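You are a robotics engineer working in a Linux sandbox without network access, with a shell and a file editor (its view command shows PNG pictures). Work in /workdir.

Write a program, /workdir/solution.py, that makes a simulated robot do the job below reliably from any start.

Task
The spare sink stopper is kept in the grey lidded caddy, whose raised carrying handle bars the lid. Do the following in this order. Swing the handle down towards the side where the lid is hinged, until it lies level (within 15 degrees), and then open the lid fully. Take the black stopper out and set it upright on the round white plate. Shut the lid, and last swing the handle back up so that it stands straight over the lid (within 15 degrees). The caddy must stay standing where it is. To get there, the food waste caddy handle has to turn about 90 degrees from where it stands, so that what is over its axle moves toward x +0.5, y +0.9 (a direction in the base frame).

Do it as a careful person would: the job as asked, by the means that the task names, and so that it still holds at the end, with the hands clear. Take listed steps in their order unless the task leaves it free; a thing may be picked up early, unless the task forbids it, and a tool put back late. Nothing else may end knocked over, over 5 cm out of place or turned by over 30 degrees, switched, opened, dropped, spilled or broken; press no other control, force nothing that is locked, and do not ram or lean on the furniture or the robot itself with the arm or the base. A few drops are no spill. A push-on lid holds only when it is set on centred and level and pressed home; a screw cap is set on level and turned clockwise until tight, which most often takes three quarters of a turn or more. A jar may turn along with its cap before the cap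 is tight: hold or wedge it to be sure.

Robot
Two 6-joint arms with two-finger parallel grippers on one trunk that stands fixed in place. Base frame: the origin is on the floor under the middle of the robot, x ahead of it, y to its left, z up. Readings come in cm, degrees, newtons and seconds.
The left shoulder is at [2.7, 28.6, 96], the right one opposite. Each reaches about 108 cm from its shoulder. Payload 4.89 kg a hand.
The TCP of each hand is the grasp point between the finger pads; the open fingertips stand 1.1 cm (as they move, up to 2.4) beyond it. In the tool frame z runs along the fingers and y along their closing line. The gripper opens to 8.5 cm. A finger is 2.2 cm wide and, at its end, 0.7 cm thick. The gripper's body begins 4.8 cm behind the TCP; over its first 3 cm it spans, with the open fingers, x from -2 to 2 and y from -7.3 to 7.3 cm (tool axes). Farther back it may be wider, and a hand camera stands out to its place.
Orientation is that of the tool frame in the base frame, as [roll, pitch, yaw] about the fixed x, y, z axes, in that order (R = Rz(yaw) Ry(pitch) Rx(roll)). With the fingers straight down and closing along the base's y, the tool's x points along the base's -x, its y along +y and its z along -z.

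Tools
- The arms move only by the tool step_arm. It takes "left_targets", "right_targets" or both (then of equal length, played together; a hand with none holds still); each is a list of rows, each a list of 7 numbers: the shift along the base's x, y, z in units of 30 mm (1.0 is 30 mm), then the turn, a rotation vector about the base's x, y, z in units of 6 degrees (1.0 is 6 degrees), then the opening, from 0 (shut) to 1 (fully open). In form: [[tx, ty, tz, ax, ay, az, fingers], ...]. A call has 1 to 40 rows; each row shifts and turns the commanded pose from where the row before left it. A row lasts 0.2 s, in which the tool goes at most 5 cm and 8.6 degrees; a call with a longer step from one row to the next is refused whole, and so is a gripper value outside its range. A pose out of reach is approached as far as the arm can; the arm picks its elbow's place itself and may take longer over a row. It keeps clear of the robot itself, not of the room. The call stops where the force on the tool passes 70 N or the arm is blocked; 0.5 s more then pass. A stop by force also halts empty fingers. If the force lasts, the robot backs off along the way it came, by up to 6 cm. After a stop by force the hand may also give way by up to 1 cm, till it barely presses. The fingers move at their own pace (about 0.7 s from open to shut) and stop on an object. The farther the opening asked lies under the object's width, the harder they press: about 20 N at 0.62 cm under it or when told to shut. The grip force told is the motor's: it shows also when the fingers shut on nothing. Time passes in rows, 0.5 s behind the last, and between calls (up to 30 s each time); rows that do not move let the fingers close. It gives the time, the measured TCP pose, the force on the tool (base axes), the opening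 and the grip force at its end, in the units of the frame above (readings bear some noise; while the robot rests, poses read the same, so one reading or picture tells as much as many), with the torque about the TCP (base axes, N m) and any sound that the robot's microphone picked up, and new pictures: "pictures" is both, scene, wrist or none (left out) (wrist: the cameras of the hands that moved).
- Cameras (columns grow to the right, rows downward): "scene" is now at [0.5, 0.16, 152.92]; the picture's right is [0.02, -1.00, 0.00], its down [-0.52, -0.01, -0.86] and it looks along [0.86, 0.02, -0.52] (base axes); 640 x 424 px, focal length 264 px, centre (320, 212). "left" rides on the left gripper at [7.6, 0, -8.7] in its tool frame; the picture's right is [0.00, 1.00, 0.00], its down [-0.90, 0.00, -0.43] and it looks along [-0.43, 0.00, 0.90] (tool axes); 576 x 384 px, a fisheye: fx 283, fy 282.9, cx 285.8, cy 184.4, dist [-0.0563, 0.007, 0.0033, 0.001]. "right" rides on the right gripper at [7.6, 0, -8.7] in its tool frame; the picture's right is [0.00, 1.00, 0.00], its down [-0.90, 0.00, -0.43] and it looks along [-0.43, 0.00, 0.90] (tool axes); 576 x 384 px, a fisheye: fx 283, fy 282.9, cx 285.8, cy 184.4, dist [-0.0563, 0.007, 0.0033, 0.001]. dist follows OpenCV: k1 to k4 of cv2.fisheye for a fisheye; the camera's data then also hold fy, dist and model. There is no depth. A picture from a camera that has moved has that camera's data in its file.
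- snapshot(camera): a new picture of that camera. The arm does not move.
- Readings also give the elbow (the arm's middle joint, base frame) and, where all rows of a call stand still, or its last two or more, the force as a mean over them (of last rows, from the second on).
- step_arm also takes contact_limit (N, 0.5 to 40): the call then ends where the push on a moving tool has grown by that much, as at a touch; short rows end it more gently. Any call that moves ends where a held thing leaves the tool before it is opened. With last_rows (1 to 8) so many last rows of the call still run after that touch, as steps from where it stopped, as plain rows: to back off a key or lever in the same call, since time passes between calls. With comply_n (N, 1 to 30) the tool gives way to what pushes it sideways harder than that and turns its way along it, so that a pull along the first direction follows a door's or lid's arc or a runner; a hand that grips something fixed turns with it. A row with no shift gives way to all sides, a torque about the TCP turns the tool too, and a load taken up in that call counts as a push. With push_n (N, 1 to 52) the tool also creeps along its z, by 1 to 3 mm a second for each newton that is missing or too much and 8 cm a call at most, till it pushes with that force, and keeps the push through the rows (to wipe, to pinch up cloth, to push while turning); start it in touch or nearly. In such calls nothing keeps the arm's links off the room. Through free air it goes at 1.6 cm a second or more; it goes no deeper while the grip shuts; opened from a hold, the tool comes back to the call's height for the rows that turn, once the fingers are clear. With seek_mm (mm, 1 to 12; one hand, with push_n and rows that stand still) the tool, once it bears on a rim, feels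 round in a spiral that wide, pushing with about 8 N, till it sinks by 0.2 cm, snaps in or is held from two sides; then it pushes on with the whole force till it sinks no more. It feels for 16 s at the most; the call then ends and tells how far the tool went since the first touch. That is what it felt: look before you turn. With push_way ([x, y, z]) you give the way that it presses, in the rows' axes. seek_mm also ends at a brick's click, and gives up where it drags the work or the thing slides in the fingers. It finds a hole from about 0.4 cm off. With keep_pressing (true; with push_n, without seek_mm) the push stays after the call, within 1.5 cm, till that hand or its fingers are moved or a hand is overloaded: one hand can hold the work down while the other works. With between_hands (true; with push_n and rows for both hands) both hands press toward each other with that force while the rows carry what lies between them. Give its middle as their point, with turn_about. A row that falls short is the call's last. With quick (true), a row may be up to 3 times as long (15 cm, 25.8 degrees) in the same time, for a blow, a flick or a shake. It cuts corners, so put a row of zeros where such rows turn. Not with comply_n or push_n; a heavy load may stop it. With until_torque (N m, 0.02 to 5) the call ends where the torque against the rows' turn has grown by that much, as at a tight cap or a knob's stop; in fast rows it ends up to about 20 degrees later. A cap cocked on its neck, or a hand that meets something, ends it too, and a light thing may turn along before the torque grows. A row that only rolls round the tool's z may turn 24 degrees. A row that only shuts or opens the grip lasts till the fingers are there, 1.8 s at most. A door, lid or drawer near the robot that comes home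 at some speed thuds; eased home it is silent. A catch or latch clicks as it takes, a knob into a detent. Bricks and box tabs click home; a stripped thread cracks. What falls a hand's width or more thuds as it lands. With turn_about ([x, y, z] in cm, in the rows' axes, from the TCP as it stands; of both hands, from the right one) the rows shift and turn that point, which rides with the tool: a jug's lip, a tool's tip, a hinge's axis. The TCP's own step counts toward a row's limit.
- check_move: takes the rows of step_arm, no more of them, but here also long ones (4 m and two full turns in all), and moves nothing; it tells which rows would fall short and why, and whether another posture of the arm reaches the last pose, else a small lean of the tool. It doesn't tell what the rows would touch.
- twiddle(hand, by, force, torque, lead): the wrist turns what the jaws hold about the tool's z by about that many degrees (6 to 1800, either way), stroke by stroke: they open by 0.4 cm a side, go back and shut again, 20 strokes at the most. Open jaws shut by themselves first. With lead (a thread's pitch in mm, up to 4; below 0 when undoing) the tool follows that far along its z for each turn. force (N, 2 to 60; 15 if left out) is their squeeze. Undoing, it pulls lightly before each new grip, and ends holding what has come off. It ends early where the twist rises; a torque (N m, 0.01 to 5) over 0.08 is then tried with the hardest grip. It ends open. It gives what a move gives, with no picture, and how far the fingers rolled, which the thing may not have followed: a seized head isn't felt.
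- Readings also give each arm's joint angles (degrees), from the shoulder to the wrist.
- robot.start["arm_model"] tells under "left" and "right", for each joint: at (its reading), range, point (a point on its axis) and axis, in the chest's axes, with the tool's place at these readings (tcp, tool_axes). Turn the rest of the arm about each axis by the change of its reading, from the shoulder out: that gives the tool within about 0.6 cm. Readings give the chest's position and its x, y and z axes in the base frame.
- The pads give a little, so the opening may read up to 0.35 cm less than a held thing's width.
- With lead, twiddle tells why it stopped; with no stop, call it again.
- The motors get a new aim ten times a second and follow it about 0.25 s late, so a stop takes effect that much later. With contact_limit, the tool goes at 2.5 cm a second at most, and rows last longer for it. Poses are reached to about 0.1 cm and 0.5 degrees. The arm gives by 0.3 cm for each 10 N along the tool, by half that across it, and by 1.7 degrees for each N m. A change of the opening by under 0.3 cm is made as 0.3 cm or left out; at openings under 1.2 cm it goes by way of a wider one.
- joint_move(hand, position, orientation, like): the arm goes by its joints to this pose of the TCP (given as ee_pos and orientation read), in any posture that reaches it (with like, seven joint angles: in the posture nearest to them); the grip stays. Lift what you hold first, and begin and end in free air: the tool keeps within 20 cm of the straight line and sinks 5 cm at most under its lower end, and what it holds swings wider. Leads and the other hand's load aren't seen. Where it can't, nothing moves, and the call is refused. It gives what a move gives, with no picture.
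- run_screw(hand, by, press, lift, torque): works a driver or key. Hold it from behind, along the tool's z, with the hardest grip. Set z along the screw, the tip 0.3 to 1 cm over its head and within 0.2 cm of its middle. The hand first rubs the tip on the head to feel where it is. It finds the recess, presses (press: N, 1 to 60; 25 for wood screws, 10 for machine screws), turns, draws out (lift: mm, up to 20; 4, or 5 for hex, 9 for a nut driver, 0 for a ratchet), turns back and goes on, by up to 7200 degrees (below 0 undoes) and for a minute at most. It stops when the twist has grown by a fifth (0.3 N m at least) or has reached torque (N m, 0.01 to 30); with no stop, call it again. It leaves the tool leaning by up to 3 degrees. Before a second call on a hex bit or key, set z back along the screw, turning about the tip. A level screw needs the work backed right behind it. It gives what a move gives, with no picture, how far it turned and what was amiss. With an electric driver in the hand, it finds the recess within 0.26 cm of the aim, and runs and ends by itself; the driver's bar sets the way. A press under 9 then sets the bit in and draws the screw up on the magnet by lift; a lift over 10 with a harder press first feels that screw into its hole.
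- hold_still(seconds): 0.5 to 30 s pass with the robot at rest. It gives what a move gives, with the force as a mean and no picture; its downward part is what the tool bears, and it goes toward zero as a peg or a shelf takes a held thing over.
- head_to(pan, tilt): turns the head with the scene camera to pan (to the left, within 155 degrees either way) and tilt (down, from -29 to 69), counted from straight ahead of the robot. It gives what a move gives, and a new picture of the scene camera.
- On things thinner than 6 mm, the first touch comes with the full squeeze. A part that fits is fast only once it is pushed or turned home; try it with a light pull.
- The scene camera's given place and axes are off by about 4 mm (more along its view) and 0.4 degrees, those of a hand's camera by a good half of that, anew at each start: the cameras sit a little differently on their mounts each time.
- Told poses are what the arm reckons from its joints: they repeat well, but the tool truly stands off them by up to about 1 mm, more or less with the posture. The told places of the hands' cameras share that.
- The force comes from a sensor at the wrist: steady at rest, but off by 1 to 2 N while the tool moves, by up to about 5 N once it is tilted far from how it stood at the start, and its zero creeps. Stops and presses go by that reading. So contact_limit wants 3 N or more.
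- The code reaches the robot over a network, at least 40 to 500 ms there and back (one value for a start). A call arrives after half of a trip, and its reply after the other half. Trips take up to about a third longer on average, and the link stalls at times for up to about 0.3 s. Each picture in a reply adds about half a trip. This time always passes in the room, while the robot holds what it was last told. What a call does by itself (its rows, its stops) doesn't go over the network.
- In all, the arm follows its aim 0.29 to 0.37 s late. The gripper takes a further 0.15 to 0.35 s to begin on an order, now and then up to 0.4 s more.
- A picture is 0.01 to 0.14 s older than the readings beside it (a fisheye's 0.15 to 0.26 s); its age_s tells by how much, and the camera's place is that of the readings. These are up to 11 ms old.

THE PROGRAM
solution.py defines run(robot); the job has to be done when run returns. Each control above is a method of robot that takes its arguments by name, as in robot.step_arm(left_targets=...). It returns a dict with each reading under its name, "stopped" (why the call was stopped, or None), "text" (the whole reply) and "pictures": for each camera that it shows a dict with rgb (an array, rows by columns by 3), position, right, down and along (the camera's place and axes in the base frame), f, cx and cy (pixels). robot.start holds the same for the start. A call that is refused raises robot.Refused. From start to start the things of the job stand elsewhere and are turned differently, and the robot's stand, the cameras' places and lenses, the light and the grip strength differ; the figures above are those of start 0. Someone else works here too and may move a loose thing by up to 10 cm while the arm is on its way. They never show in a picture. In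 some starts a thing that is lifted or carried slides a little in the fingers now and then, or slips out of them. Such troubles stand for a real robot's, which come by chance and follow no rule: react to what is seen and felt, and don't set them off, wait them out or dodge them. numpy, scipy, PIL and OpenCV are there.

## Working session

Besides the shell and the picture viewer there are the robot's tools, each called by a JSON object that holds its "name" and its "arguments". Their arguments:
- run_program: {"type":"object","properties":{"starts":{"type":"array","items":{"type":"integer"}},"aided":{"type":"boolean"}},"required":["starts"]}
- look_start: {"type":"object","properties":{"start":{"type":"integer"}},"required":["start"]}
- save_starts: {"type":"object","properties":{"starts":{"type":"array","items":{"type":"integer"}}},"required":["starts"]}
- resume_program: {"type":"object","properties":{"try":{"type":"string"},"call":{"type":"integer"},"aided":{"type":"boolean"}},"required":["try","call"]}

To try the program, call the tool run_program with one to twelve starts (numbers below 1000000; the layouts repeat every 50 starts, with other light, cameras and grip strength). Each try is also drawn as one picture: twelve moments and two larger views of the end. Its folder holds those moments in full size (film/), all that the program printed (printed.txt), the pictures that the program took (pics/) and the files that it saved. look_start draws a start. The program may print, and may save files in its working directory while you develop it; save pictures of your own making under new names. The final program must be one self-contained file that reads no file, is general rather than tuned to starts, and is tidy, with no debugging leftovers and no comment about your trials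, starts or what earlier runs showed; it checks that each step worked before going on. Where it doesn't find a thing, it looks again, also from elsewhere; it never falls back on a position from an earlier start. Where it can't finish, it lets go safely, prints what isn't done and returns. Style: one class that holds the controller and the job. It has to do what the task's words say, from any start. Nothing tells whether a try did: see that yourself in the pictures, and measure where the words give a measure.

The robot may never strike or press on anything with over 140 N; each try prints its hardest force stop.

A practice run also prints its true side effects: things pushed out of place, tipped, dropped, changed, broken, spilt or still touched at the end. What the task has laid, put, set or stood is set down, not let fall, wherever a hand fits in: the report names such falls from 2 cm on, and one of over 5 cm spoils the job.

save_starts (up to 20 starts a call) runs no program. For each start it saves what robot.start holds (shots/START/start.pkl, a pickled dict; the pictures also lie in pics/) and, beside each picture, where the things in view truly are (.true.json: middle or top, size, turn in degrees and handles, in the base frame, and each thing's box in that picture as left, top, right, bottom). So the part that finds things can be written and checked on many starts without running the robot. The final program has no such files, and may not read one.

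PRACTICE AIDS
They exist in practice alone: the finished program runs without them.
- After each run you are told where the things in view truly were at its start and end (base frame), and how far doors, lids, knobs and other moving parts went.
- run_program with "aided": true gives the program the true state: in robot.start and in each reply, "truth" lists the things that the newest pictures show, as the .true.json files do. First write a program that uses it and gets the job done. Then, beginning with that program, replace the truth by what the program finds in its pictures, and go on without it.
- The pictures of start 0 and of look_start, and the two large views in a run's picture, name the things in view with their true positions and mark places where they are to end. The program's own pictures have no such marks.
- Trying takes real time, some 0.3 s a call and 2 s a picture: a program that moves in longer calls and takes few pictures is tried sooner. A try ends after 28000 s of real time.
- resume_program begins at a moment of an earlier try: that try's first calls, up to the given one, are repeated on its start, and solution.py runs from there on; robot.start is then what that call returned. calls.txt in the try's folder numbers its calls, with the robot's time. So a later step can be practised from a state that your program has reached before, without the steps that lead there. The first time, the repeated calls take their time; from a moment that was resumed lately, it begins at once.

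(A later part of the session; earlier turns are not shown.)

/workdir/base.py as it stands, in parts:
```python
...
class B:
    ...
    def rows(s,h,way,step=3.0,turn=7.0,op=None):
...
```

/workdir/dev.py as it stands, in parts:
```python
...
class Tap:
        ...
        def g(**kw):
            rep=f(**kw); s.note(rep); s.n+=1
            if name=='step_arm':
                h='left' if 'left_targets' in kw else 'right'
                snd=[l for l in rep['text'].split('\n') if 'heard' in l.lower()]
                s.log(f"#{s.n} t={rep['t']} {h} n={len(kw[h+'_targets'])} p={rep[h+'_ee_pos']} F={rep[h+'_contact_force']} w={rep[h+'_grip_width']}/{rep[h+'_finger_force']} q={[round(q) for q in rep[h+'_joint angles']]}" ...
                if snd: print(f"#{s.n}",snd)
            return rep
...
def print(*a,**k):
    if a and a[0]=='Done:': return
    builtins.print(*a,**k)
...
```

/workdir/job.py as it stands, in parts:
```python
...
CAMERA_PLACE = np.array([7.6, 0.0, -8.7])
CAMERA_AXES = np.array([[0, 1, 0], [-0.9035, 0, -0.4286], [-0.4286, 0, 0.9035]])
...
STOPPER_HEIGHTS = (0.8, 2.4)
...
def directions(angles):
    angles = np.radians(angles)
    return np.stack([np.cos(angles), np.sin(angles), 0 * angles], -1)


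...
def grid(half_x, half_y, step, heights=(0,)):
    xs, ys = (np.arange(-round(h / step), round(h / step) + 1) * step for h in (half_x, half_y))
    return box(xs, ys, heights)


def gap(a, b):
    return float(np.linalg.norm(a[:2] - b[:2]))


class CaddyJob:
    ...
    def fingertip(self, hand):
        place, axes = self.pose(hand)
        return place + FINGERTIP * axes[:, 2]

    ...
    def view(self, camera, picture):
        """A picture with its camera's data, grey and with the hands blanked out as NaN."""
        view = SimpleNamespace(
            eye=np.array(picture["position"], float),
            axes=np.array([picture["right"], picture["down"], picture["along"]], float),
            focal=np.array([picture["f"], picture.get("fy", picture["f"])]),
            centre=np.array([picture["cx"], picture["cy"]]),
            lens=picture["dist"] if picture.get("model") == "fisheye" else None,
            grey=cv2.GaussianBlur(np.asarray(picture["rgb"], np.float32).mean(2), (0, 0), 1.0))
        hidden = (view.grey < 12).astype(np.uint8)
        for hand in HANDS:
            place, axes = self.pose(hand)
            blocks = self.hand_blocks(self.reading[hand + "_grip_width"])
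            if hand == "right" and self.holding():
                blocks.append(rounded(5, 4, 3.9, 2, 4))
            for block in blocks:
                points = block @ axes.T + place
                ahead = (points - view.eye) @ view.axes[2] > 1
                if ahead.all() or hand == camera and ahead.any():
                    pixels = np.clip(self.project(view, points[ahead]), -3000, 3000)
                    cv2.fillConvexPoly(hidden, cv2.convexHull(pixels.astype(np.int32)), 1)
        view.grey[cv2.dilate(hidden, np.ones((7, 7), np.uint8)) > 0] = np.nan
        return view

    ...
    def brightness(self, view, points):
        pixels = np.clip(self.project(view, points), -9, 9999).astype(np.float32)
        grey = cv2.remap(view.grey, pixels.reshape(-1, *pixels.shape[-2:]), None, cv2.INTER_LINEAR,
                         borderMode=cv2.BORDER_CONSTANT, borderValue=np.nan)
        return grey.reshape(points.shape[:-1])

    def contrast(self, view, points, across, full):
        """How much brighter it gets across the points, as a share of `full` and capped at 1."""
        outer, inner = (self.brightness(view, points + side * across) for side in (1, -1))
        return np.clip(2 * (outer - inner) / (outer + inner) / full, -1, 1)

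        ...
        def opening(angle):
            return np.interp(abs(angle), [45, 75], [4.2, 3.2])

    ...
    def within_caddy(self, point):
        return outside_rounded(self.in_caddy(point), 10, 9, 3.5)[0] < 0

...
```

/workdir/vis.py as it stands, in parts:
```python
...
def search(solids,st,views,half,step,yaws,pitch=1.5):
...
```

{"name": "run_program", "arguments": {"starts": [3,15,14,25,4,12,5,11,22,28], "aided": true}}

```text
start 3: the program ran to its end; ended at 229 s after 96 calls; force stops 0; side effects: stopper tipped; stopper was dropped, not set down; picture: runs/013_start3/film.png
truly, at the start (base frame, cm): food waste caddy handle middle [67.0, 5.0, 116.9], turned to 0.0 degrees (shut -94.0, open 94.0); food waste caddy lid middle [67.0, 4.9, 111.0], turned to -0.0 degrees (shut 0.0, open 108.0); side plate middle [50.7, -38.4, 92.5], turned -164.0 degrees
truly, at the end (base frame, cm): food waste caddy handle middle [71.7, 13.1, 106.8], turned to -94.0 degrees (shut -94.0, open 94.0); food waste caddy lid middle [73.5, 16.3, 119.4], turned to 108.0 degrees (shut 0.0, open 108.0); sink stopper middle [52.1, -16.6, 92.4], turned -64.0 degrees; side plate middle [53.7, -38.8, 92.5], turned -164.0 degrees; blue dish cloth middle [76.6, -48.6, 91.9], its own corners [[78.4, -48.9, 91.7], [68.5, -55.5, 91.9], [83.0, -54.3, 91.6], [82.3, -39.8, 91.8]], 73% lying open; ice cube tray middle [74.0, -72.0, 93.1], turned -88.0 degrees; food waste caddy middle [67.0, 5.0, 100.9], turned -30.0 degrees
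truly, parts that move: food waste caddy handle turns from -94 (shut) to 94 (open) degrees: 0 at the start, -94 to 0 on the way, -94 at the end; food waste caddy lid turns from 0 (shut) to 108 (open) degrees: -0 at the start, -0 to 108 on the way, 108 at the end; spray bottle trigger turns from 0 (shut) to 20 (open) degrees: -0 at the start, -0 to -0 on the way, -0 at the end; kettle lid turns from 0 (shut) to 82 (open) degrees: -0 at the start, -0 to -0 on the way, -0 at the end; kettle switch turns from 0 (shut) to 14 (open) degrees: 0 at the start, 0 to 0 on the way, 0 at the end
fault drop_way
#42 ['heard: thud, thud']
Setback: the stopper slipped out of the fingers
Setback: the stopper is not seen lying upright anywhere
Setback: the stopper is not seen lying upright anywhere
Setback: the stopper is not seen lying upright anywhere
Giving up, as it did not work in 4 tries. Not done: set the stopper on the plate; shut the lid; swing the handle up

start 15: the program ran to its end; ended at 237 s after 98 calls; force stops 0; side effects: stopper tipped; stopper was dropped, not set down; picture: runs/013_start15/film.png
truly, at the start (base frame, cm): food waste caddy handle middle [62.0, 15.0, 116.9], turned to 0.0 degrees (shut -94.0, open 94.0); food waste caddy lid middle [62.0, 14.9, 111.0], turned to -0.0 degrees (shut 0.0, open 108.0); side plate middle [49.8, -27.3, 92.5], turned 94.0 degrees
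truly, at the end (base frame, cm): food waste caddy handle middle [66.7, 23.1, 106.8], turned to -94.0 degrees (shut -94.0, open 94.0); food waste caddy lid middle [68.5, 26.3, 119.4], turned to 108.0 degrees (shut 0.0, open 108.0); sink stopper middle [62.2, 3.3, 95.7], turned 108.0 degrees; side plate middle [49.8, -27.3, 92.5], turned 94.0 degrees; blue dish cloth middle [71.6, -38.6, 91.9], its own corners [[73.4, -38.9, 91.7], [63.5, -45.5, 91.9], [78.0, -44.3, 91.6], [77.3, -29.8, 91.8]], 73% lying open; ice cube tray middle [69.0, -62.0, 93.1], turned -88.0 degrees; food waste caddy middle [62.0, 15.0, 100.9], turned -30.0 degrees
truly, parts that move: food waste caddy handle turns from -94 (shut) to 94 (open) degrees: 0 at the start, -94 to 0 on the way, -94 at the end; food waste caddy lid turns from 0 (shut) to 108 (open) degrees: -0 at the start, -0 to 108 on the way, 108 at the end; kettle lid turns from 0 (shut) to 82 (open) degrees: -0 at the start, -0 to -0 on the way, -0 at the end; spray bottle trigger turns from 0 (shut) to 20 (open) degrees: -0 at the start, -0 to -0 on the way, -0 at the end; kettle switch turns from 0 (shut) to 14 (open) degrees: 0 at the start, 0 to 0 on the way, 0 at the end
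fault drop_way
#42 ['heard: thud, thud']
Setback: the stopper slipped out of the fingers
Setback: the stopper is not seen lying upright anywhere
Setback: the stopper is not seen lying upright anywhere
Setback: the stopper is not seen lying upright anywhere
Giving up, as it did not work in 4 tries. Not done: set the stopper on the plate; shut the lid; swing the handle up

start 14: the program ran to its end; ended at 239 s after 97 calls; force stops 0; side effects: none; picture: runs/013_start14/film.png
truly, at the start (base frame, cm): food waste caddy handle middle [67.0, 10.0, 116.9], turned to 0.0 degrees (shut -94.0, open 94.0); food waste caddy lid middle [67.0, 9.9, 111.0], turned to -0.0 degrees (shut 0.0, open 108.0); side plate middle [54.8, -34.2, 92.5], turned -110.0 degrees
truly, at the end (base frame, cm): food waste caddy handle middle [67.0, 10.0, 116.9], turned to -0.4 degrees (shut -94.0, open 94.0); food waste caddy lid middle [66.9, 9.9, 111.0], turned to -0.0 degrees (shut 0.0, open 108.0); sink stopper middle [55.1, -33.9, 93.1], turned 115.0 degrees; side plate middle [54.8, -34.2, 92.5], turned -110.0 degrees; food waste caddy middle [67.0, 9.9, 100.9], turned -30.0 degrees
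truly, parts that move: food waste caddy handle turns from -94 (shut) to 94 (open) degrees: 0 at the start, -94 to 0 on the way, -0.4 at the end; food waste caddy lid turns from 0 (shut) to 108 (open) degrees: -0 at the start, -0 to 108 on the way, -0 at the end; spray bottle trigger turns from 0 (shut) to 20 (open) degrees: -0 at the start, -0 to -0 on the way, -0 at the end; kettle lid turns from 0 (shut) to 82 (open) degrees: -0 at the start, -0 to -0 on the way, -0 at the end; kettle switch turns from 0 (shut) to 14 (open) degrees: 0 at the start, 0 to 0 on the way, 0 at the end
fault drop_outer
#42 ['heard: thud']
Setback: the stopper slipped out of the fingers

start 25: the program ran to its end; ended at 245 s after 106 calls; force stops 0; side effects: none; picture: runs/013_start25/film.png
truly, at the start (base frame, cm): food waste caddy handle middle [62.0, 5.0, 116.9], turned to 0.0 degrees (shut -94.0, open 94.0); food waste caddy lid middle [62.0, 4.9, 111.0], turned to -0.0 degrees (shut 0.0, open 108.0); side plate middle [68.1, -24.5, 92.5], turned -94.0 degrees
truly, at the end (base frame, cm): food waste caddy handle middle [62.1, 5.0, 116.9], turned to -1.1 degrees (shut -94.0, open 94.0); food waste caddy lid middle [61.9, 4.8, 111.0], turned to -0.0 degrees (shut 0.0, open 108.0); sink stopper middle [68.0, -24.5, 93.1], turned -66.0 degrees; side plate middle [68.2, -24.4, 92.5], turned -93.0 degrees; food waste caddy middle [62.0, 4.9, 100.9], turned -30.0 degrees
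truly, parts that move: food waste caddy handle turns from -94 (shut) to 94 (open) degrees: 0 at the start, -94 to 0 on the way, -1.1 at the end; food waste caddy lid turns from 0 (shut) to 108 (open) degrees: -0 at the start, -0 to 108 on the way, -0 at the end; spray bottle trigger turns from 0 (shut) to 20 (open) degrees: -0 at the start, -0 to -0 on the way, -0 at the end; kettle lid turns from 0 (shut) to 82 (open) degrees: -0 at the start, -0 to -0 on the way, -0 at the end; kettle switch turns from 0 (shut) to 14 (open) degrees: 0 at the start, 0 to 0 on the way, 0 at the end
fault drop_edge
#42 ['heard: thud']
Setback: the stopper slipped out of the fingers
Setback: the stopper slipped out of the fingers
#90 ['heard: thud']

start 4: the program ran to its end; ended at 227 s after 92 calls; force stops 0; side effects: none; picture: runs/013_start4/film.png
truly, at the start (base frame, cm): food waste caddy handle middle [67.0, 10.0, 116.9], turned to 0.0 degrees (shut -94.0, open 94.0); food waste caddy lid middle [67.0, 9.9, 111.0], turned to -0.0 degrees (shut 0.0, open 108.0); side plate middle [54.7, -33.3, 92.5], turned 82.0 degrees
truly, at the end (base frame, cm): food waste caddy handle middle [67.0, 10.0, 116.9], turned to -0.7 degrees (shut -94.0, open 94.0); food waste caddy lid middle [66.9, 9.9, 111.0], turned to -0.0 degrees (shut 0.0, open 108.0); sink stopper middle [55.0, -32.9, 93.1], turned -65.0 degrees; side plate middle [54.7, -33.3, 92.5], turned 82.0 degrees; food waste caddy middle [67.0, 9.9, 100.9], turned -30.0 degrees
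truly, parts that move: food waste caddy handle turns from -94 (shut) to 94 (open) degrees: 0 at the start, -94 to 0 on the way, -0.7 at the end; food waste caddy lid turns from 0 (shut) to 108 (open) degrees: -0 at the start, -0 to 108 on the way, -0 at the end; spray bottle trigger turns from 0 (shut) to 20 (open) degrees: -0 at the start, -0 to -0 on the way, -0 at the end; kettle lid turns from 0 (shut) to 82 (open) degrees: -0 at the start, -0 to -0 on the way, -0 at the end; kettle switch turns from 0 (shut) to 14 (open) degrees: 0 at the start, 0 to 0 on the way, 0 at the end
fault drop_plate
Setback: the stopper slipped out of the fingers

start 12: the program ran to its end; ended at 125 s after 47 calls; force stops 0; side effects: none; picture: runs/013_start12/film.png
truly, at the start (base frame, cm): food waste caddy handle middle [62.0, 15.0, 116.9], turned to 0.0 degrees (shut -94.0, open 94.0); food waste caddy lid middle [62.0, 14.9, 111.0], turned to -0.0 degrees (shut 0.0, open 108.0); side plate middle [51.4, -23.9, 92.5], turned -170.0 degrees
truly, at the end (base frame, cm): food waste caddy handle middle [66.7, 23.1, 106.8], turned to -94.0 degrees (shut -94.0, open 94.0); food waste caddy lid middle [68.5, 26.3, 119.4], turned to 108.0 degrees (shut 0.0, open 108.0); sink stopper middle [65.0, 14.8, 92.8], turned -89.0 degrees; side plate middle [51.4, -23.9, 92.5], turned -170.0 degrees; food waste caddy middle [62.0, 15.0, 100.9], turned -30.0 degrees; kettle switch middle [82.8, -9.4, 95.3], turned to 0.0 degrees (shut 0.0, open 14.0); kettle lid middle [93.8, -9.8, 113.0], turned to -0.0 degrees (shut 0.0, open 82.0); spray bottle middle [102.5, 18.5, 105.0], turned -70.0 degrees; kettle middle [92.3, -12.2, 102.9], turned -120.0 degrees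; washing up bowl middle [91.5, 43.5, 99.0], turned -90.0 degrees
truly, parts that move: food waste caddy handle turns from -94 (shut) to 94 (open) degrees: 0 at the start, -94 to 0 on the way, -94 at the end; food waste caddy lid turns from 0 (shut) to 108 (open) degrees: -0 at the start, -0 to 108 on the way, 108 at the end; spray bottle trigger turns from 0 (shut) to 20 (open) degrees: -0 at the start, -0 to -0 on the way, -0 at the end; kettle lid turns from 0 (shut) to 82 (open) degrees: -0 at the start, -0 to -0 on the way, -0 at the end; kettle switch turns from 0 (shut) to 14 (open) degrees: 0 at the start, 0 to 0 on the way, 0 at the end
fault drop_edge
Setback: the fingers missed the stopper's fin
Setback: the right arm fell short
Setback: the right arm fell short
Setback: the right arm fell short
Giving up, as it did not work in 4 tries. Not done: set the stopper on the plate; shut the lid; swing the handle up

start 5: the program ran to its end; ended at 202 s after 76 calls; force stops 0; side effects: none; picture: runs/013_start5/film.png
truly, at the start (base frame, cm): food waste caddy handle middle [67.0, 10.0, 116.9], turned to 0.0 degrees (shut -94.0, open 94.0); food waste caddy lid middle [67.0, 9.9, 111.0], turned to -0.0 degrees (shut 0.0, open 108.0); side plate middle [52.1, -29.8, 92.5], turned -56.0 degrees
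truly, at the end (base frame, cm): food waste caddy handle middle [67.0, 10.0, 116.9], turned to -0.4 degrees (shut -94.0, open 94.0); food waste caddy lid middle [66.9, 9.8, 111.0], turned to -0.0 degrees (shut 0.0, open 108.0); sink stopper middle [51.9, -29.2, 93.1], turned -65.0 degrees; side plate middle [52.1, -29.8, 92.5], turned -56.0 degrees; food waste caddy middle [67.0, 9.9, 100.9], turned -30.0 degrees
truly, parts that move: food waste caddy handle turns from -94 (shut) to 94 (open) degrees: 0 at the start, -94 to 0 on the way, -0.4 at the end; food waste caddy lid turns from 0 (shut) to 108 (open) degrees: -0 at the start, -0 to 108 on the way, -0 at the end; kettle lid turns from 0 (shut) to 82 (open) degrees: -0 at the start, -0 to -0 on the way, -0 at the end; spray bottle trigger turns from 0 (shut) to 20 (open) degrees: -0 at the start, -0 to -0 on the way, -0 at the end; kettle switch turns from 0 (shut) to 14 (open) degrees: 0 at the start, 0 to 0 on the way, 0 at the end
fault plate+

start 11: the program ran to its end; ended at 194 s after 76 calls; force stops 0; side effects: none; picture: runs/013_start11/film.png
truly, at the start (base frame, cm): food waste caddy handle middle [62.0, 10.0, 116.9], turned to 0.0 degrees (shut -94.0, open 94.0); food waste caddy lid middle [62.0, 9.9, 111.0], turned to -0.0 degrees (shut 0.0, open 108.0); side plate middle [48.8, -22.3, 92.5], turned -8.0 degrees
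truly, at the end (base frame, cm): food waste caddy handle middle [62.0, 10.0, 116.9], turned to -0.6 degrees (shut -94.0, open 94.0); food waste caddy lid middle [61.9, 9.9, 111.0], turned to -0.0 degrees (shut 0.0, open 108.0); sink stopper middle [49.2, -22.0, 93.1], turned -65.0 degrees; side plate middle [48.8, -22.3, 92.5], turned -8.0 degrees; food waste caddy middle [62.0, 10.0, 100.9], turned -30.0 degrees
truly, parts that move: food waste caddy handle turns from -94 (shut) to 94 (open) degrees: 0 at the start, -94 to 0 on the way, -0.6 at the end; food waste caddy lid turns from 0 (shut) to 108 (open) degrees: -0 at the start, -0 to 108 on the way, -0 at the end; spray bottle trigger turns from 0 (shut) to 20 (open) degrees: -0 at the start, -0 to -0 on the way, -0 at the end; kettle lid turns from 0 (shut) to 82 (open) degrees: -0 at the start, -0 to -0 on the way, -0 at the end; kettle switch turns from 0 (shut) to 14 (open) degrees: 0 at the start, 0 to 0 on the way, 0 at the end
fault plate-

start 22: the program ran to its end; ended at 260 s after 92 calls; force stops 0; side effects: none; picture: runs/013_start22/film.png
truly, at the start (base frame, cm): food waste caddy handle middle [67.0, 15.0, 116.9], turned to 0.0 degrees (shut -94.0, open 94.0); food waste caddy lid middle [67.0, 14.9, 111.0], turned to -0.0 degrees (shut 0.0, open 108.0); side plate middle [71.3, -14.7, 92.5], turned 107.0 degrees
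truly, at the end (base frame, cm): food waste caddy handle middle [67.0, 14.9, 116.9], turned to 0.5 degrees (shut -94.0, open 94.0); food waste caddy lid middle [66.9, 14.9, 111.0], turned to -0.0 degrees (shut 0.0, open 108.0); sink stopper middle [71.7, -14.3, 93.1], turned -64.0 degrees; side plate middle [71.1, -14.7, 92.5], turned 104.0 degrees; food waste caddy middle [67.0, 15.0, 100.9], turned -30.0 degrees
truly, parts that move: food waste caddy handle turns from -94 (shut) to 94 (open) degrees: 0 at the start, -94 to 0.5 on the way, 0.5 at the end; food waste caddy lid turns from 0 (shut) to 108 (open) degrees: -0 at the start, -0 to 108 on the way, -0 at the end; spray bottle trigger turns from 0 (shut) to 20 (open) degrees: -0 at the start, -0 to -0 on the way, -0 at the end; kettle lid turns from 0 (shut) to 82 (open) degrees: -0 at the start, -0 to -0 on the way, -0 at the end; kettle switch turns from 0 (shut) to 14 (open) degrees: 0 at the start, 0 to 0 on the way, 0 at the end
fault drop_way
#42 ['heard: thud']
Setback: the stopper slipped out of the fingers

start 28: the program ran to its end; ended at 212 s after 83 calls; force stops 0; side effects: stopper was dropped, not set down; sink stopper was let fall 18 cm into its place; picture: runs/013_start28/film.png
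truly, at the start (base frame, cm): food waste caddy handle middle [62.0, 5.0, 116.9], turned to 0.0 degrees (shut -94.0, open 94.0); food waste caddy lid middle [62.0, 4.9, 111.0], turned to -0.0 degrees (shut 0.0, open 108.0); side plate middle [59.9, -29.0, 92.5], turned 4.0 degrees
truly, at the end (base frame, cm): food waste caddy handle middle [66.7, 13.2, 106.8], turned to -94.0 degrees (shut -94.0, open 94.0); food waste caddy lid middle [68.5, 16.4, 119.4], turned to 108.0 degrees (shut 0.0, open 108.0); sink stopper middle [73.8, -9.9, 92.4], turned -71.0 degrees; side plate middle [59.9, -29.0, 92.5], turned 4.0 degrees; blue dish cloth middle [71.6, -48.6, 91.9], its own corners [[73.4, -48.9, 91.7], [63.5, -55.5, 91.9], [78.0, -54.3, 91.6], [77.3, -39.8, 91.8]], 73% lying open; mug middle [89.0, -45.0, 96.2], turned -160.0 degrees; ice cube tray middle [69.0, -72.0, 93.1], turned -88.0 degrees; kettle switch middle [82.8, -19.4, 95.3], turned to 0.0 degrees (shut 0.0, open 14.0); milk jug middle [90.0, -57.5, 96.5], turned 180.0 degrees; kettle lid middle [93.8, -19.8, 113.0], turned to -0.0 degrees (shut 0.0, open 82.0); kettle middle [92.3, -22.2, 102.9], turned -120.0 degrees; food waste caddy middle [62.0, 5.1, 100.9], turned -30.0 degrees
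truly, parts that move: food waste caddy handle turns from -94 (shut) to 94 (open) degrees: 0 at the start, -94 to 0 on the way, -94 at the end; food waste caddy lid turns from 0 (shut) to 108 (open) degrees: -0 at the start, -0 to 108 on the way, 108 at the end; spray bottle trigger turns from 0 (shut) to 20 (open) degrees: -0 at the start, -0 to -0 on the way, -0 at the end; kettle lid turns from 0 (shut) to 82 (open) degrees: -0 at the start, -0 to -0 on the way, -0 at the end; kettle switch turns from 0 (shut) to 14 (open) degrees: 0 at the start, 0 to 0 on the way, 0 at the end
fault drop_outer
#42 ['heard: thud']
Setback: the stopper slipped out of the fingers
Setback: the right arm fell short
Setback: the right arm fell short
Setback: the stopper is not seen lying upright anywhere
Giving up, as it did not work in 4 tries. Not done: set the stopper on the plate; shut the lid; swing the handle up
```

```bash
cd /workdir; sed -n '/^#31/,$p' runs/013_start12/log.txt | cut -c1-170 | head -34; echo;  sed -n '/FAULT/,$p' runs/013_start28/log.txt | cut -c1-170 | sed -n 5,34p; echo; grep -h "plate_score" runs/013_start*/log.txt | awk '{print}' | cut -c1-90 | head -50
```

```text
#31 t=95.7 right n=13 p=[61.41, 15.07, 117.21] F=[0.3, -0.5, 0.0] w=3.96/0.2 q=[39, 38, 0, 38, 88, 98, -76]  
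  round stopper_score [62.52 14.91 92.23] 0.74 [62.0, 15.0, 92.8] -90.0 0
  stopper True namespace(place=array([62.52, 14.91, 92.23]), fin=np.int64(87))
  attitude [-70.   4.   0.] 1.15
#33 t=100.7 right n=5 p=[62.36, 14.98, 109.23] F=[-0.5, -0.2, 0.3] w=2.95/0.0 q=[37, 43, 0, 39, 86, 94, -73]  
  round stopper_score [62.42 14.91 92.23] 0.8 [62.0, 15.0, 92.8] -90.0 0
  stopper True namespace(place=array([62.42, 14.91, 92.23]), fin=np.int64(90))
  attitude [-70.   4.   0.] 1.2
#35 t=104.0 right n=4 p=[62.4, 15.01, 104.38] F=[-0.3, -0.2, 0.1] w=2.95/0.0 q=[37, 46, 0, 39, 84, 94, -73]  
  round stopper_score [62.42 15.01 92.23] 0.84 [62.0, 15.0, 92.8] -90.0 0
  stopper True namespace(place=array([62.42, 15.01, 92.23]), fin=np.int64(90))
#37 t=108.3 right n=3 p=[62.42, 15.15, 98.37] F=[-0.7, 0.2, 0.8] w=2.95/0.3 q=[37, 46, 0, 47, 93, 94, -73]  
#38 t=111.0 right n=14 p=[62.39, 15.17, 96.0] F=[-0.8, 0.0, 0.5] w=2.95/0.2 q=[37, 47, 0, 50, 96, 94, -73] STOP stopped in row 10 (right hand): the force on the tool chan
#39 t=113.4 right n=5 p=[62.4, 15.17, 96.02] F=[-0.8, 0.1, 0.2] w=0.0/20.7 q=[37, 47, 0, 50, 96, 94, -73]  
#40 t=115.7 right n=5 p=[62.41, 15.17, 96.02] F=[-0.5, -0.3, 0.0] w=2.47/0.0 q=[37, 47, 0, 50, 95, 94, -73]  
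#41 t=117.2 right n=3 p=[62.34, 15.18, 104.38] F=[-0.1, -0.6, 0.2] w=2.47/0.0 q=[37, 47, 0, 38, 84, 94, -73]  
#42 t=118.3 left n=1 p=[41.89, 38.2, 131.91] F=[-0.4, 0.2, 0.6] w=8.52/0.1 q=[-32, -29, 0, 91, 74, 68, -60]  
#43 t=120.2 right n=5 p=[62.29, 15.1, 114.21] F=[-1.0, -0.1, 0.1] w=2.47/0.0 q=[37, 58, 0, 1, 58, 94, -73]  
#44 t=121.3 left n=1 p=[41.77, 38.32, 132.03] F=[-0.1, 0.2, 0.6] w=8.52/0.0 q=[-33, -29, 0, 91, 73, 68, -60]  
#45 t=122.4 right n=2 p=[62.18, 15.0, 114.81] F=[-0.4, -0.4, 0.3] w=2.47/0.0 q=[37, 58, 0, 1, 58, 94, -73]  
#46 t=123.6 left n=1 p=[41.88, 38.21, 131.91] F=[-0.6, 0.3, 0.7] w=8.52/0.1 q=[-33, -29, 0, 91, 74, 68, -61]  
#47 t=124.7 right n=1 p=[62.09, 14.84, 115.27] F=[-0.5, 0.0, 0.0] w=2.47/0.1 q=[37, 57, 0, 1, 58, 94, -73]  

#44 t=124.7 right n=15 p=[59.54, -28.97, 99.6] F=[0.3, 0.2, 0.9] w=0.0/34.7 q=[0, 9, 0, 102, 112, 92, -115]  
#45 t=126.9 right n=5 p=[59.56, -28.95, 99.62] F=[0.1, 0.3, 0.6] w=2.5/0.0 q=[0, 9, 0, 102, 112, 92, -115]  
#46 t=128.1 right n=2 p=[59.56, -28.95, 104.26] F=[0.1, 0.3, -0.3] w=2.5/0.1 q=[0, 7, 0, 97, 105, 92, -115]  
#47 t=129.1 left n=1 p=[41.99, 28.17, 131.68] F=[1.0, 0.4, -1.5] w=8.5/0.1 q=[-10, -28, 0, 93, 84, 74, -37]  
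#48 t=130.9 right n=5 p=[59.52, -28.94, 117.06] F=[0.4, -0.1, -0.1] w=2.5/0.0 q=[0, 6, 0, 80, 87, 92, -115]  
#49 t=132.5 right n=1 p=[59.49, -28.8, 117.18] F=[0.2, -0.8, -0.2] w=4.02/0.0 q=[3, 5, 0, 82, 90, 98, -112]  
  round stopper_score [74.17 -9.54 92.01] 0.38 [73.8, -9.9, 92.4] -71.0 0
  stopper False namespace(place=array([ 59.57, -29.04,  97.2 ]), fin=np.int64(90))
#51 t=141.4 right n=12 p=[61.48, 5.12, 117.04] F=[0.6, -1.3, -0.2] w=4.02/0.1 q=[33, 27, 0, 56, 93, 98, -82]  
  round stopper_score [80.11 -5.77 93.61] 0.33 [73.8, -9.9, 92.4] -71.0 0
  stopper False namespace(place=array([ 59.57, -29.04,  97.2 ]), fin=np.int64(90))
#53 t=147.9 right n=1 p=[61.52, 5.06, 117.03] F=[0.8, -1.3, 0.3] w=4.02/0.1 q=[32, 26, 0, 56, 94, 98, -82]  
#54 t=150.0 right n=6 p=[60.63, -11.73, 117.18] F=[0.8, -0.7, -0.2] w=4.02/0.0 q=[20, 15, 0, 70, 89, 98, -95]  
  round stopper_score [64.56 -1.29 92.01] 0.53 [73.8, -9.9, 92.4] -71.0 0
  stopper False namespace(place=array([ 59.57, -29.04,  97.2 ]), fin=np.int64(90))
#56 t=154.8 right n=6 p=[59.38, -28.7, 117.03] F=[0.1, 0.1, 0.4] w=4.02/0.1 q=[3, 5, 0, 82, 90, 97, -112]  
  round stopper_score [ 73.6  -10.4   92.01] 0.38 [73.8, -9.9, 92.4] -71.0 0
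  stopper False namespace(place=array([ 59.57, -29.04,  97.2 ]), fin=np.int64(90))
#58 t=158.5 right n=1 p=[59.42, -28.7, 117.13] F=[0.4, -0.6, 0.0] w=4.02/0.0 q=[3, 5, 0, 82, 90, 97, -112]  
#59 t=160.3 right n=5 p=[73.89, -28.65, 116.94] F=[0.7, -0.8, 0.4] w=4.02/0.0 q=[3, 18, 0, 72, 106, 98, -112]  
  round stopper_score [ 90.3  -43.9   93.61] 0.52 [73.8, -9.9, 92.4] -71.0 0
  stopper True namespace(place=array([ 90.3 , -43.9 ,  93.61]), fin=np.int64(27))
  attitude [5. 6. 0.] 34.28
#61 t=168.1 right n=15 p=[85.69, -40.04, 116.92] F=[0.8, -0.5, 0.1] w=3.0/0.1 q=[-8, 31, 0, 54, 105, 91, -176]  
#62 t=169.1 left n=1 p=[41.96, 28.13, 131.73] F=[1.0, -0.1, -0.1] w=8.5/0.0 q=[-10, -28, 0, 93, 84, 74, -37]  
#63 t=170.1 right n=1 p=[85.69, -40.1, 117.07] F=[0.7, -0.9, 0.9] w=3.0/0.0 q=[-8, 31, 0, 54, 105, 90, -175]  
#64 t=172.5 right n=8 p=[89.59, -43.38, 116.99] F=[0.7, -1.2, 0.3] w=4.02/0.1 q=[-8, 40, 0, 37, 96, 97, -123]  
  round stopper_score [ 70.5  -62.    93.61] 0.52 [73.8, -9.9, 92.4] -71.0 0
  stopper True namespace(place=array([ 70.5 , -62.  ,  93.61]), fin=np.int64(36))
  attitude [5. 6. 0.] 46.1

  round plate_score [ 48.8 -22.4  93.4] 0.81 [48.8, -22.3, 92.5] -8.0 0
  round plate_score [ 48.2  -21.8   93.37] 0.54 [48.8, -22.3, 92.5] -8.0 0
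  round plate_score [ 48.4  -21.8   93.37] 0.45 [48.8, -22.3, 92.5] -8.0 0
  round plate_score [ 48.2  -22.2   93.37] 0.48 [48.8, -22.3, 92.5] -8.0 0
  round plate_score [ 51.4 -24.2  93.4] 0.68 [51.4, -23.9, 92.5] -170.0 0
  round plate_score [ 54.6 -34.4  93.4] 0.75 [54.8, -34.2, 92.5] -110.0 0
  round plate_score [ 54.8  -34.2   93.15] 0.34 [54.8, -34.2, 92.5] -110.0 0
  round plate_score [ 54.6  -34.4   93.15] 0.54 [54.8, -34.2, 92.5] -110.0 0
  round plate_score [ 49.8 -27.2  93.4] 0.74 [49.8, -27.3, 92.5] 94.0 0
  round plate_score [ 71.2 -15.4  93.4] 0.69 [71.3, -14.7, 92.5] 107.0 0
  round plate_score [ 71.4  -14.6   93.24] 0.41 [71.1, -14.7, 92.5] 104.0 0
  round plate_score [ 71.2  -14.6   93.24] 0.57 [71.1, -14.7, 92.5] 104.0 0
  round plate_score [ 68.2 -24.2  93.4] 0.72 [68.1, -24.5, 92.5] -94.0 0
  round plate_score [ 68.2  -24.2   93.23] 0.43 [68.2, -24.4, 92.5] -93.0 0
  round plate_score [ 68.4  -24.    93.23] 0.56 [68.2, -24.4, 92.5] -93.0 0
  round plate_score [ 59.6 -29.   93.4] 0.73 [59.9, -29.0, 92.5] 4.0 0
  round plate_score [ 50.6 -39.   93.4] 0.65 [50.7, -38.4, 92.5] -164.0 0
  round plate_score [ 54.6 -33.4  93.4] 0.77 [54.7, -33.3, 92.5] 82.0 0
  round plate_score [ 54.6  -33.    93.32] 0.47 [54.7, -33.3, 92.5] 82.0 0
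  round plate_score [ 54.2  -33.    93.32] 0.53 [54.7, -33.3, 92.5] 82.0 0
  round plate_score [ 52.  -30.   93.4] 0.68 [52.1, -29.8, 92.5] -56.0 0
  round plate_score [ 52.8  -29.2   93.49] 0.4 [52.1, -29.8, 92.5] -56.0 0
  round plate_score [ 51.6  -29.2   93.49] 0.41 [52.1, -29.8, 92.5] -56.0 0
  round plate_score [ 51.4  -29.4   93.49] 0.46 [52.1, -29.8, 92.5] -56.0 0
```

```bash
cd /workdir; cat > t11.py <<'E'
import glob,json,re,pickle,numpy as np,cv2
from job import *
db=[]
num=r'\[([^\]]*)\]'
def arr(s): return np.array([float(x) for x in s.replace(',',' ').split()])
for run in sorted(glob.glob('runs/0*/')):
    if run[5:8]<'009': continue
    pics=[]
    for j in sorted(glob.glob(run+'pics/*_right.json')):
        d=json.load(open(j)); ax=np.array([d['right'],d['down'],d['along']]).T@CAMERA_AXES
        pics.append((j,d,np.array(d['position'])-ax@CAMERA_PLACE,ax))
    used=set(); p=w=cad=None
    for l in open(run+'log.txt'):
        m=re.search(r'right n=\d+ p='+num+r'.* w=([\d.]+)',l)
        if m: p,w=arr(m[1]),float(m[2])
        m=re.search(r'track True \[[^\]]*\] '+num,l)
        if m: cad=arr(m[1])
        m=re.search(r'round (stopper|plate)_score '+num+r' (\S+) '+num+r' (\S+) (\S+)',l)
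        if m and p is not None:
            c=[q for q in pics if np.linalg.norm(q[2]-p)<0.9 and (q[0],m[1]) not in used]
            if not c: continue
            q=c[0]; used.add((q[0],m[1]))
            db.append(dict(kind=m[1],json=q[0],cam=q[1],p=p,R=q[3],w=w,caddy=cad,found=arr(m[2]),score=float(m[3]),truth=arr(m[4]),yaw=float(m[5]),tilt=m[6]))
pickle.dump(db,open('sdb.pkl','wb')); print(len(db),sum(d['kind']=='plate' for d in db)); print(db[0]['cam'].keys())
E
python t11.py
```

```text
526 106
dict_keys(['position', 'right', 'down', 'along', 'f', 'cx', 'cy', 'fy', 'dist', 'model', 'age_s'])
```

```bash
cd /workdir; cat > t12.py <<'E'
import pickle,numpy as np,cv2,types
from job import *
np.set_printoptions(suppress=True,precision=2,linewidth=200)
db=pickle.load(open('sdb.pkl','rb'))
def mk(d,cls=CaddyJob):
    e=Rotation.from_matrix(d['R']).as_euler('xyz',degrees=True)
    st={'right_ee_pos':d['p'],'right_orientation':e,'right_grip_width':d['w'],'left_ee_pos':[40,60,160],'left_orientation':[180,0,180],'left_grip_width':8.5}
    J=cls(types.SimpleNamespace(start=st)); J.caddy[:6]=d['caddy']
    if d['w']<1: J.opening['right']=0
    rgb=cv2.imread(d['json'][:-4]+'png')[...,::-1]
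    return J,J.view('right',dict(d['cam'],rgb=rgb))
if __name__=='__main__':
    out=directions(np.arange(0,360,9)); rows={}
    for d in db:
        if d['kind']!='stopper': continue
        J,v=mk(d); err=gap(d['found'],d['truth']); c=d['found'][None,None]
        cls='false' if err>1.5 else 'flip' if d['tilt'] not in('0','None') and float(d['tilt'])>60 else 'caddy' if J.within_caddy(d['truth']) else 'out'
        o=J.contrast(v,c+4.6*out,0.35*out,0.15); o2=J.contrast(v,c+4.6*out,0.5*out,0.5); i=J.contrast(v,c+3.8*out+0.3*Z,-0.35*out,0.15)
        b=J.brightness(v,c+3*out); ref=np.nanpercentile(v.grey,90)
        busy=np.abs(J.contrast(v,c+2.8*out,0.5*np.cross(Z,out),0.3))
        rows.setdefault(cls,[]).append([d['score'],np.nanmean(o),np.nanmean(o2),np.nanmean(i),np.nanmean(b),np.nanmax(b) if np.isfinite(b).any() else np.nan,ref,np.nanmean(busy),np.isfinite(o).mean()])
    for k,r in rows.items():
        r=np.array(r); print(k,len(r)); print(np.nanpercentile(r,[0,5,50,95,100],axis=0))
        if k=='false': print(r[r[:,0]>0.42])
E
python t12.py 2>&1 | grep -v Warn
```

```text
caddy 195
[[  0.58   0.67   0.54   0.26  46.86  58.96  78.36   0.12   0.68]
 [  0.64   0.84   0.58   0.41  50.92  67.4   89.42   0.15   0.8 ]
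 [  0.75   0.9    0.7    0.6   62.83  86.73 133.97   0.19   1.  ]
 [  0.92   0.99   0.79   0.88  79.71 121.22 202.7    0.31   1.  ]
 [  0.98   1.     0.82   1.    91.28 139.55 246.47   0.34   1.  ]]
out 82
[[  0.38  -0.26  -0.18  -0.42  42.01  44.86 127.76   0.02   0.62]
 [  0.42   0.72   0.68  -0.14  47.65  51.37 151.52   0.05   0.75]
 [  0.92   1.     1.     0.84  68.63  86.31 179.77   0.15   1.  ]
 [  0.99   1.     1.     0.99  83.05 109.34 212.73   0.18   1.  ]
 [  1.     1.     1.     1.   180.93 187.97 226.39   0.19   1.  ]]
false 112
[[  0.22   0.07  -0.01  -0.54  54.08  59.58 125.37   0.03   0.25]
 [  0.27   0.11   0.01  -0.02  58.33  64.35 149.21   0.04   0.47]
 [  0.34   0.43   0.21   0.28  97.47 123.29 173.02   0.27   0.72]
 [  0.64   0.91   0.63   0.74 168.65 178.6  191.45   0.52   1.  ]
 [  0.71   0.98   0.83   0.8  194.68 200.01 203.8    0.72   1.  ]]
[[  0.68   0.89   0.61   0.77  55.41  61.53 160.55   0.11   0.53]
 [  0.69   0.91   0.61   0.75  59.33  65.95 173.71   0.13   0.53]
 [  0.43   0.5    0.18   0.4   91.75 100.48 176.13   0.1    0.57]
 [  0.64   0.91   0.63   0.8   57.59  63.29 167.65   0.11   0.47]
 [  0.66   0.92   0.6    0.76  63.93  70.62 184.03   0.12   0.5 ]
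 [  0.65   0.91   0.64   0.73  58.93  65.22 170.42   0.11   0.47]
 [  0.71   0.93   0.61   0.78  56.58  63.04 166.29   0.14   0.53]
 [  0.65   0.9    0.62   0.74  54.08  59.71 156.87   0.11   0.47]
 [  0.48   0.37   0.23   0.54 118.11 139.73 179.87   0.38   0.57]
 [  0.49   0.37   0.23   0.54 108.54 129.91 165.23   0.42   0.57]
 [  0.49   0.36   0.24   0.56  98.11 117.41 150.66   0.41   0.57]
 [  0.53   0.43   0.18   0.47  89.37  98.46 157.35   0.08   0.7 ]
 [  0.52   0.6    0.25   0.43  84.93 100.94 147.45   0.18   0.62]
 [  0.52   0.43   0.2    0.43 114.83 146.83 138.29   0.4    1.  ]
 [  0.46   0.53   0.36   0.22  82.1  115.07 125.37   0.72   1.  ]
 [  0.54   0.64   0.26   0.41  89.18 108.45 155.15   0.16   0.62]
 [  0.48   0.59   0.2    0.61 114.41 118.11 146.84   0.1    0.47]]
flip 31
[[  0.36   0.81   0.56  -0.52  47.23  50.04 146.01   0.04   0.47]
 [  0.36   0.93   0.65  -0.5   50.06  52.92 160.35   0.04   0.49]
 [  0.53   1.     0.9    0.13  65.13  71.69 178.33   0.06   0.88]
 [  1.     1.     1.     1.    95.5  104.62 198.51   0.16   1.  ]
 [  1.     1.     1.     1.   103.94 114.09 203.23   0.17   1.  ]]
```

```bash
cd /workdir; nproc; cat > t13.py <<'E'
from t12 import *
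from multiprocessing import Pool
import warnings; warnings.simplefilter('ignore')
cv2.setNumThreads(1)
out=directions(np.arange(0,360,9))
def work(d):
    J,v=mk(d); tip=J.fingertip('right')
    C=np.r_[tip[:2],d['caddy'][2]]+grid(20,20,0.4,STOPPER_HEIGHTS); c=C[:,None]
    o=J.contrast(v,c+4.6*out,0.35*out,0.15); o2=J.contrast(v,c+4.6*out,0.4*out,0.4); i=J.contrast(v,c+3.8*out+0.3*Z,-0.35*out,0.15)
    busy=np.abs(J.contrast(v,c+2.8*out+0.3*Z,0.5*np.cross(Z,out),0.3))
    rag=np.abs(J.contrast(v,c+4.6*out,0.4*np.cross(Z,out),0.6))
    vm=lambda s,f=0.6: np.nansum(s,-1)/np.maximum(np.isfinite(s).sum(-1),f*40)
    F=np.stack([vm(np.maximum(o,-.5)),vm(np.maximum(o2,-.5)),vm(np.maximum(i,-.5)),vm(busy),vm(rag),np.isfinite(o2).mean(-1)],1).astype(np.float32)
    keep=(F[:,0]+F[:,2]>0.3)|(F[:,1]>0.15)
    return C[keep].astype(np.float32),F[keep]
if __name__=='__main__':
    D=[d for d in db if d['kind']=='stopper']
    with Pool() as p: R=p.map(work,D)
    pickle.dump(R,open('sfeat.pkl','wb'))
E
time python t13.py
cat > t14.py <<'E'
from t12 import *
D=[d for d in db if d['kind']=='stopper']; R=pickle.load(open('sfeat.pkl','rb'))
def ev(name,f,show=False):
    T={};Fa=[];E=[]
    for d,(C,F) in zip(D,R):
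        if not len(C): continue
        s=f(F); g=np.linalg.norm(C[:,:2]-d['truth'][:2],axis=1)
        if (g>3).any(): k=np.argmax(np.where(g>3,s,-9)); Fa.append((s[k],d['json'],C[k]))
        flip=d['tilt']!='None' and float(d['tilt'])>60
        if gap(d['found'],d['truth'])<1.5 and (g<2).any() and not flip:
            k=np.argmax(np.where(g<2,s,-9)); inc=gap(d['truth'],d['caddy'])<7
            T.setdefault(inc,[]).append(s[k]); 
            if d['p'][2]<106: E.append(g[k])
            if show and s[k]<0.55: print(d['json'],s[k],F[k])
    Fa.sort(key=lambda x:-x[0]); fa=np.array([x[0] for x in Fa])
    print(name,'caddy',np.sort(T[True])[:4],'out',np.sort(T[False])[:7],'false',fa[[0,1,2,4,8,12,16,25,40]],'err',np.percentile(E,[50,90,100]))
    if show:
        for x in Fa[:25]: print(x)
ev('old',lambda F:(F[:,0]+F[:,2])/2)
ev('o2',lambda F:F[:,1])
for b in (0.25,0.4):
  for c in (0,0.5):
    ev(f'b{b} c{c}',lambda F:(1-b)*F[:,1]+b*F[:,2]-c*F[:,3])
    ev(f'b{b} c{c} vis',lambda F:((1-b)*F[:,1]+b*F[:,2]-c*F[:,3])*np.minimum(np.maximum(F[:,5],.6)/0.85,1))
E
python t14.py
```

```text
2
old caddy [0.51 0.56 0.56 0.57] out [0.36 0.38 0.39 0.45 0.47 0.56 0.57] false [0.71 0.71 0.66 0.65 0.48 0.47 0.46 0.44 0.42] err [0.34 0.54 0.68]
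o2 caddy [0.55 0.58 0.58 0.61] out [0.83 0.83 0.85 0.9  0.92 0.94 0.96] false [0.82 0.76 0.6  0.58 0.56 0.53 0.51 0.5  0.49] err [0.36 0.58 0.74]
b0.25 c0 caddy [0.51 0.52 0.54 0.54] out [0.6  0.66 0.67 0.68 0.68 0.69 0.73] false [0.74 0.6  0.55 0.54 0.53 0.4  0.38 0.33 0.32] err [0.34 0.54 0.68]
b0.25 c0 vis caddy [0.51 0.51 0.52 0.54] out [0.56 0.57 0.58 0.59 0.6  0.6  0.67] false [0.74 0.53 0.42 0.39 0.37 0.33 0.33 0.32 0.29] err [0.34 0.54 0.68]
b0.25 c0.5 caddy [0.38 0.4  0.41 0.42] out [0.55 0.61 0.63 0.64 0.64 0.65 0.67] false [0.67 0.55 0.51 0.5  0.47 0.37 0.32 0.3  0.29] err [0.34 0.54 0.68]
b0.25 c0.5 vis caddy [0.38 0.4  0.41 0.42] out [0.51 0.54 0.55 0.55 0.55 0.57 0.63] false [0.67 0.47 0.39 0.35 0.34 0.26 0.24 0.23 0.23] err [0.34 0.54 0.68]
b0.4 c0 caddy [0.47 0.47 0.5  0.51] out [0.46 0.48 0.51 0.52 0.56 0.59 0.61] false [0.73 0.61 0.56 0.55 0.39 0.36 0.34 0.33 0.32] err [0.34 0.54 0.68]
b0.4 c0 vis caddy [0.47 0.47 0.5  0.5 ] out [0.41 0.42 0.44 0.48 0.49 0.52 0.56] false [0.73 0.43 0.39 0.39 0.38 0.32 0.32 0.31 0.3 ] err [0.34 0.54 0.68]
b0.4 c0.5 caddy [0.36 0.36 0.4  0.4 ] out [0.41 0.43 0.46 0.47 0.51 0.56 0.58] false [0.67 0.56 0.52 0.5  0.36 0.31 0.3  0.29 0.27] err [0.34 0.54 0.68]
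b0.4 c0.5 vis caddy [0.36 0.36 0.4  0.4 ] out [0.36 0.37 0.39 0.44 0.46 0.49 0.51] false [0.67 0.4  0.36 0.36 0.29 0.25 0.25 0.24 0.22] err [0.34 0.54 0.68]
real	6m42.775s
user	9m39.923s
sys	3m21.379s
```

```bash
cd /workdir; cat > t15.py <<'E'
from job import *
import pickle,types
np.set_printoptions(suppress=True,precision=2,linewidth=200)
st=pickle.load(open('shots/0/start.pkl','rb')); m=st['arm_model']['right']
print(m)
E
python t15.py; cat >> t14.py <<'E'
ev('b',lambda F:0.75*F[:,1]+0.25*F[:,2],True)
E
python t14.py | tail -32 | head -18
```

```text
{'at': [29.79, 11.9, 0.0, 28.95, 40.99, 90.04, 29.8], 'range': [[-170.0, 170.0], [-95.0, 112.0], [0.0, 0.0], [2.0, 164.0], [-66.0, 273.0], [-170.0, 170.0], [-175.0, 175.0]], 'point': [[6.0, -42.0, 0.0], [-0.86, -30.02, 0.0], [-0.86, -30.02, 0.0], [13.26, -37.04, 41.59], [35.51, -24.3, 71.24], [29.2, -13.28, 71.24], [37.9, -8.3, 61.26]], 'axis': [[0.0, 0.0, 1.0], [-0.4968, 0.8679, 0.0], [0.0, 0.0, 0.0], [-0.4968, 0.8679, 0.0], [0.4968, -0.8679, 0.0], [-0.8678, -0.4968, -0.0025], [0.0024, 0.0007, -1.0]], 'slides': [False, False, False, False, False, False, False], 'tcp': [37.94, -8.29, 47.06], 'tool_axes': [[-1.0, 0.0001, -0.0024], [0.0001, 1.0, 0.0007], [0.0024, 0.0007, -1.0]]}
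b0.4 c0.5 vis caddy [0.36 0.36 0.4  0.4 ] out [0.36 0.37 0.39 0.44 0.46 0.49 0.51] false [0.67 0.4  0.36 0.36 0.29 0.25 0.25 0.24 0.22] err [0.34 0.54 0.68]
runs/011_start1/pics/058_right.json 0.51634985 [0.72 0.59 0.3  0.23 0.07 0.88]
runs/011_start1/pics/078_right.json 0.541962 [0.69 0.58 0.42 0.24 0.07 1.  ]
runs/011_start1/pics/080_right.json 0.5362964 [0.68 0.55 0.49 0.26 0.08 1.  ]
runs/011_start4/pics/042_right.json 0.50739366 [0.82 0.57 0.31 0.14 0.06 1.  ]
runs/011_start6/pics/050_right.json 0.54841727 [0.79 0.62 0.32 0.16 0.06 1.  ]
b caddy [0.51 0.52 0.54 0.54] out [0.6  0.66 0.67 0.68 0.68 0.69 0.73] false [0.74 0.6  0.55 0.54 0.53 0.4  0.38 0.33 0.32] err [0.34 0.54 0.68]
(np.float32(0.73546964), 'runs/011_start12/pics/065_right.json', array([ 53.99, -15.77,  93.85], dtype=float32))
(np.float32(0.5960184), 'runs/012_start10/pics/110_right.json', array([ 37.84, -22.47,  92.35], dtype=float32))
(np.float32(0.5512451), 'runs/011_start10/pics/069_right.json', array([ 37.75, -22.52,  92.38], dtype=float32))
(np.float32(0.5460421), 'runs/012_start10/pics/089_right.json', array([ 37.82, -22.52,  92.35], dtype=float32))
(np.float32(0.5361843), 'runs/012_start10/pics/119_right.json', array([ 37.86, -22.19,  92.35], dtype=float32))
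(np.float32(0.53018004), 'runs/012_start10/pics/078_right.json', array([ 37.75, -22.19,  92.35], dtype=float32))
(np.float32(0.52905595), 'runs/013_start28/pics/085_right.json', array([ 90.68, -42.99,  92.01], dtype=float32))
(np.float32(0.52821434), 'runs/012_start10/pics/098_right.json', array([ 37.87, -22.27,  92.35], dtype=float32))
(np.float32(0.5276031), 'runs/012_start10/pics/067_right.json', array([ 37.85, -22.56,  92.35], dtype=float32))
(np.float32(0.42375538), 'runs/013_start3/pics/101_right.json', array([ 37.76, -42.31,  92.27], dtype=float32))
(np.float32(0.4072563), 'runs/013_start28/pics/091_right.json', array([ 68.84, -75.19,  92.01], dtype=float32))
```

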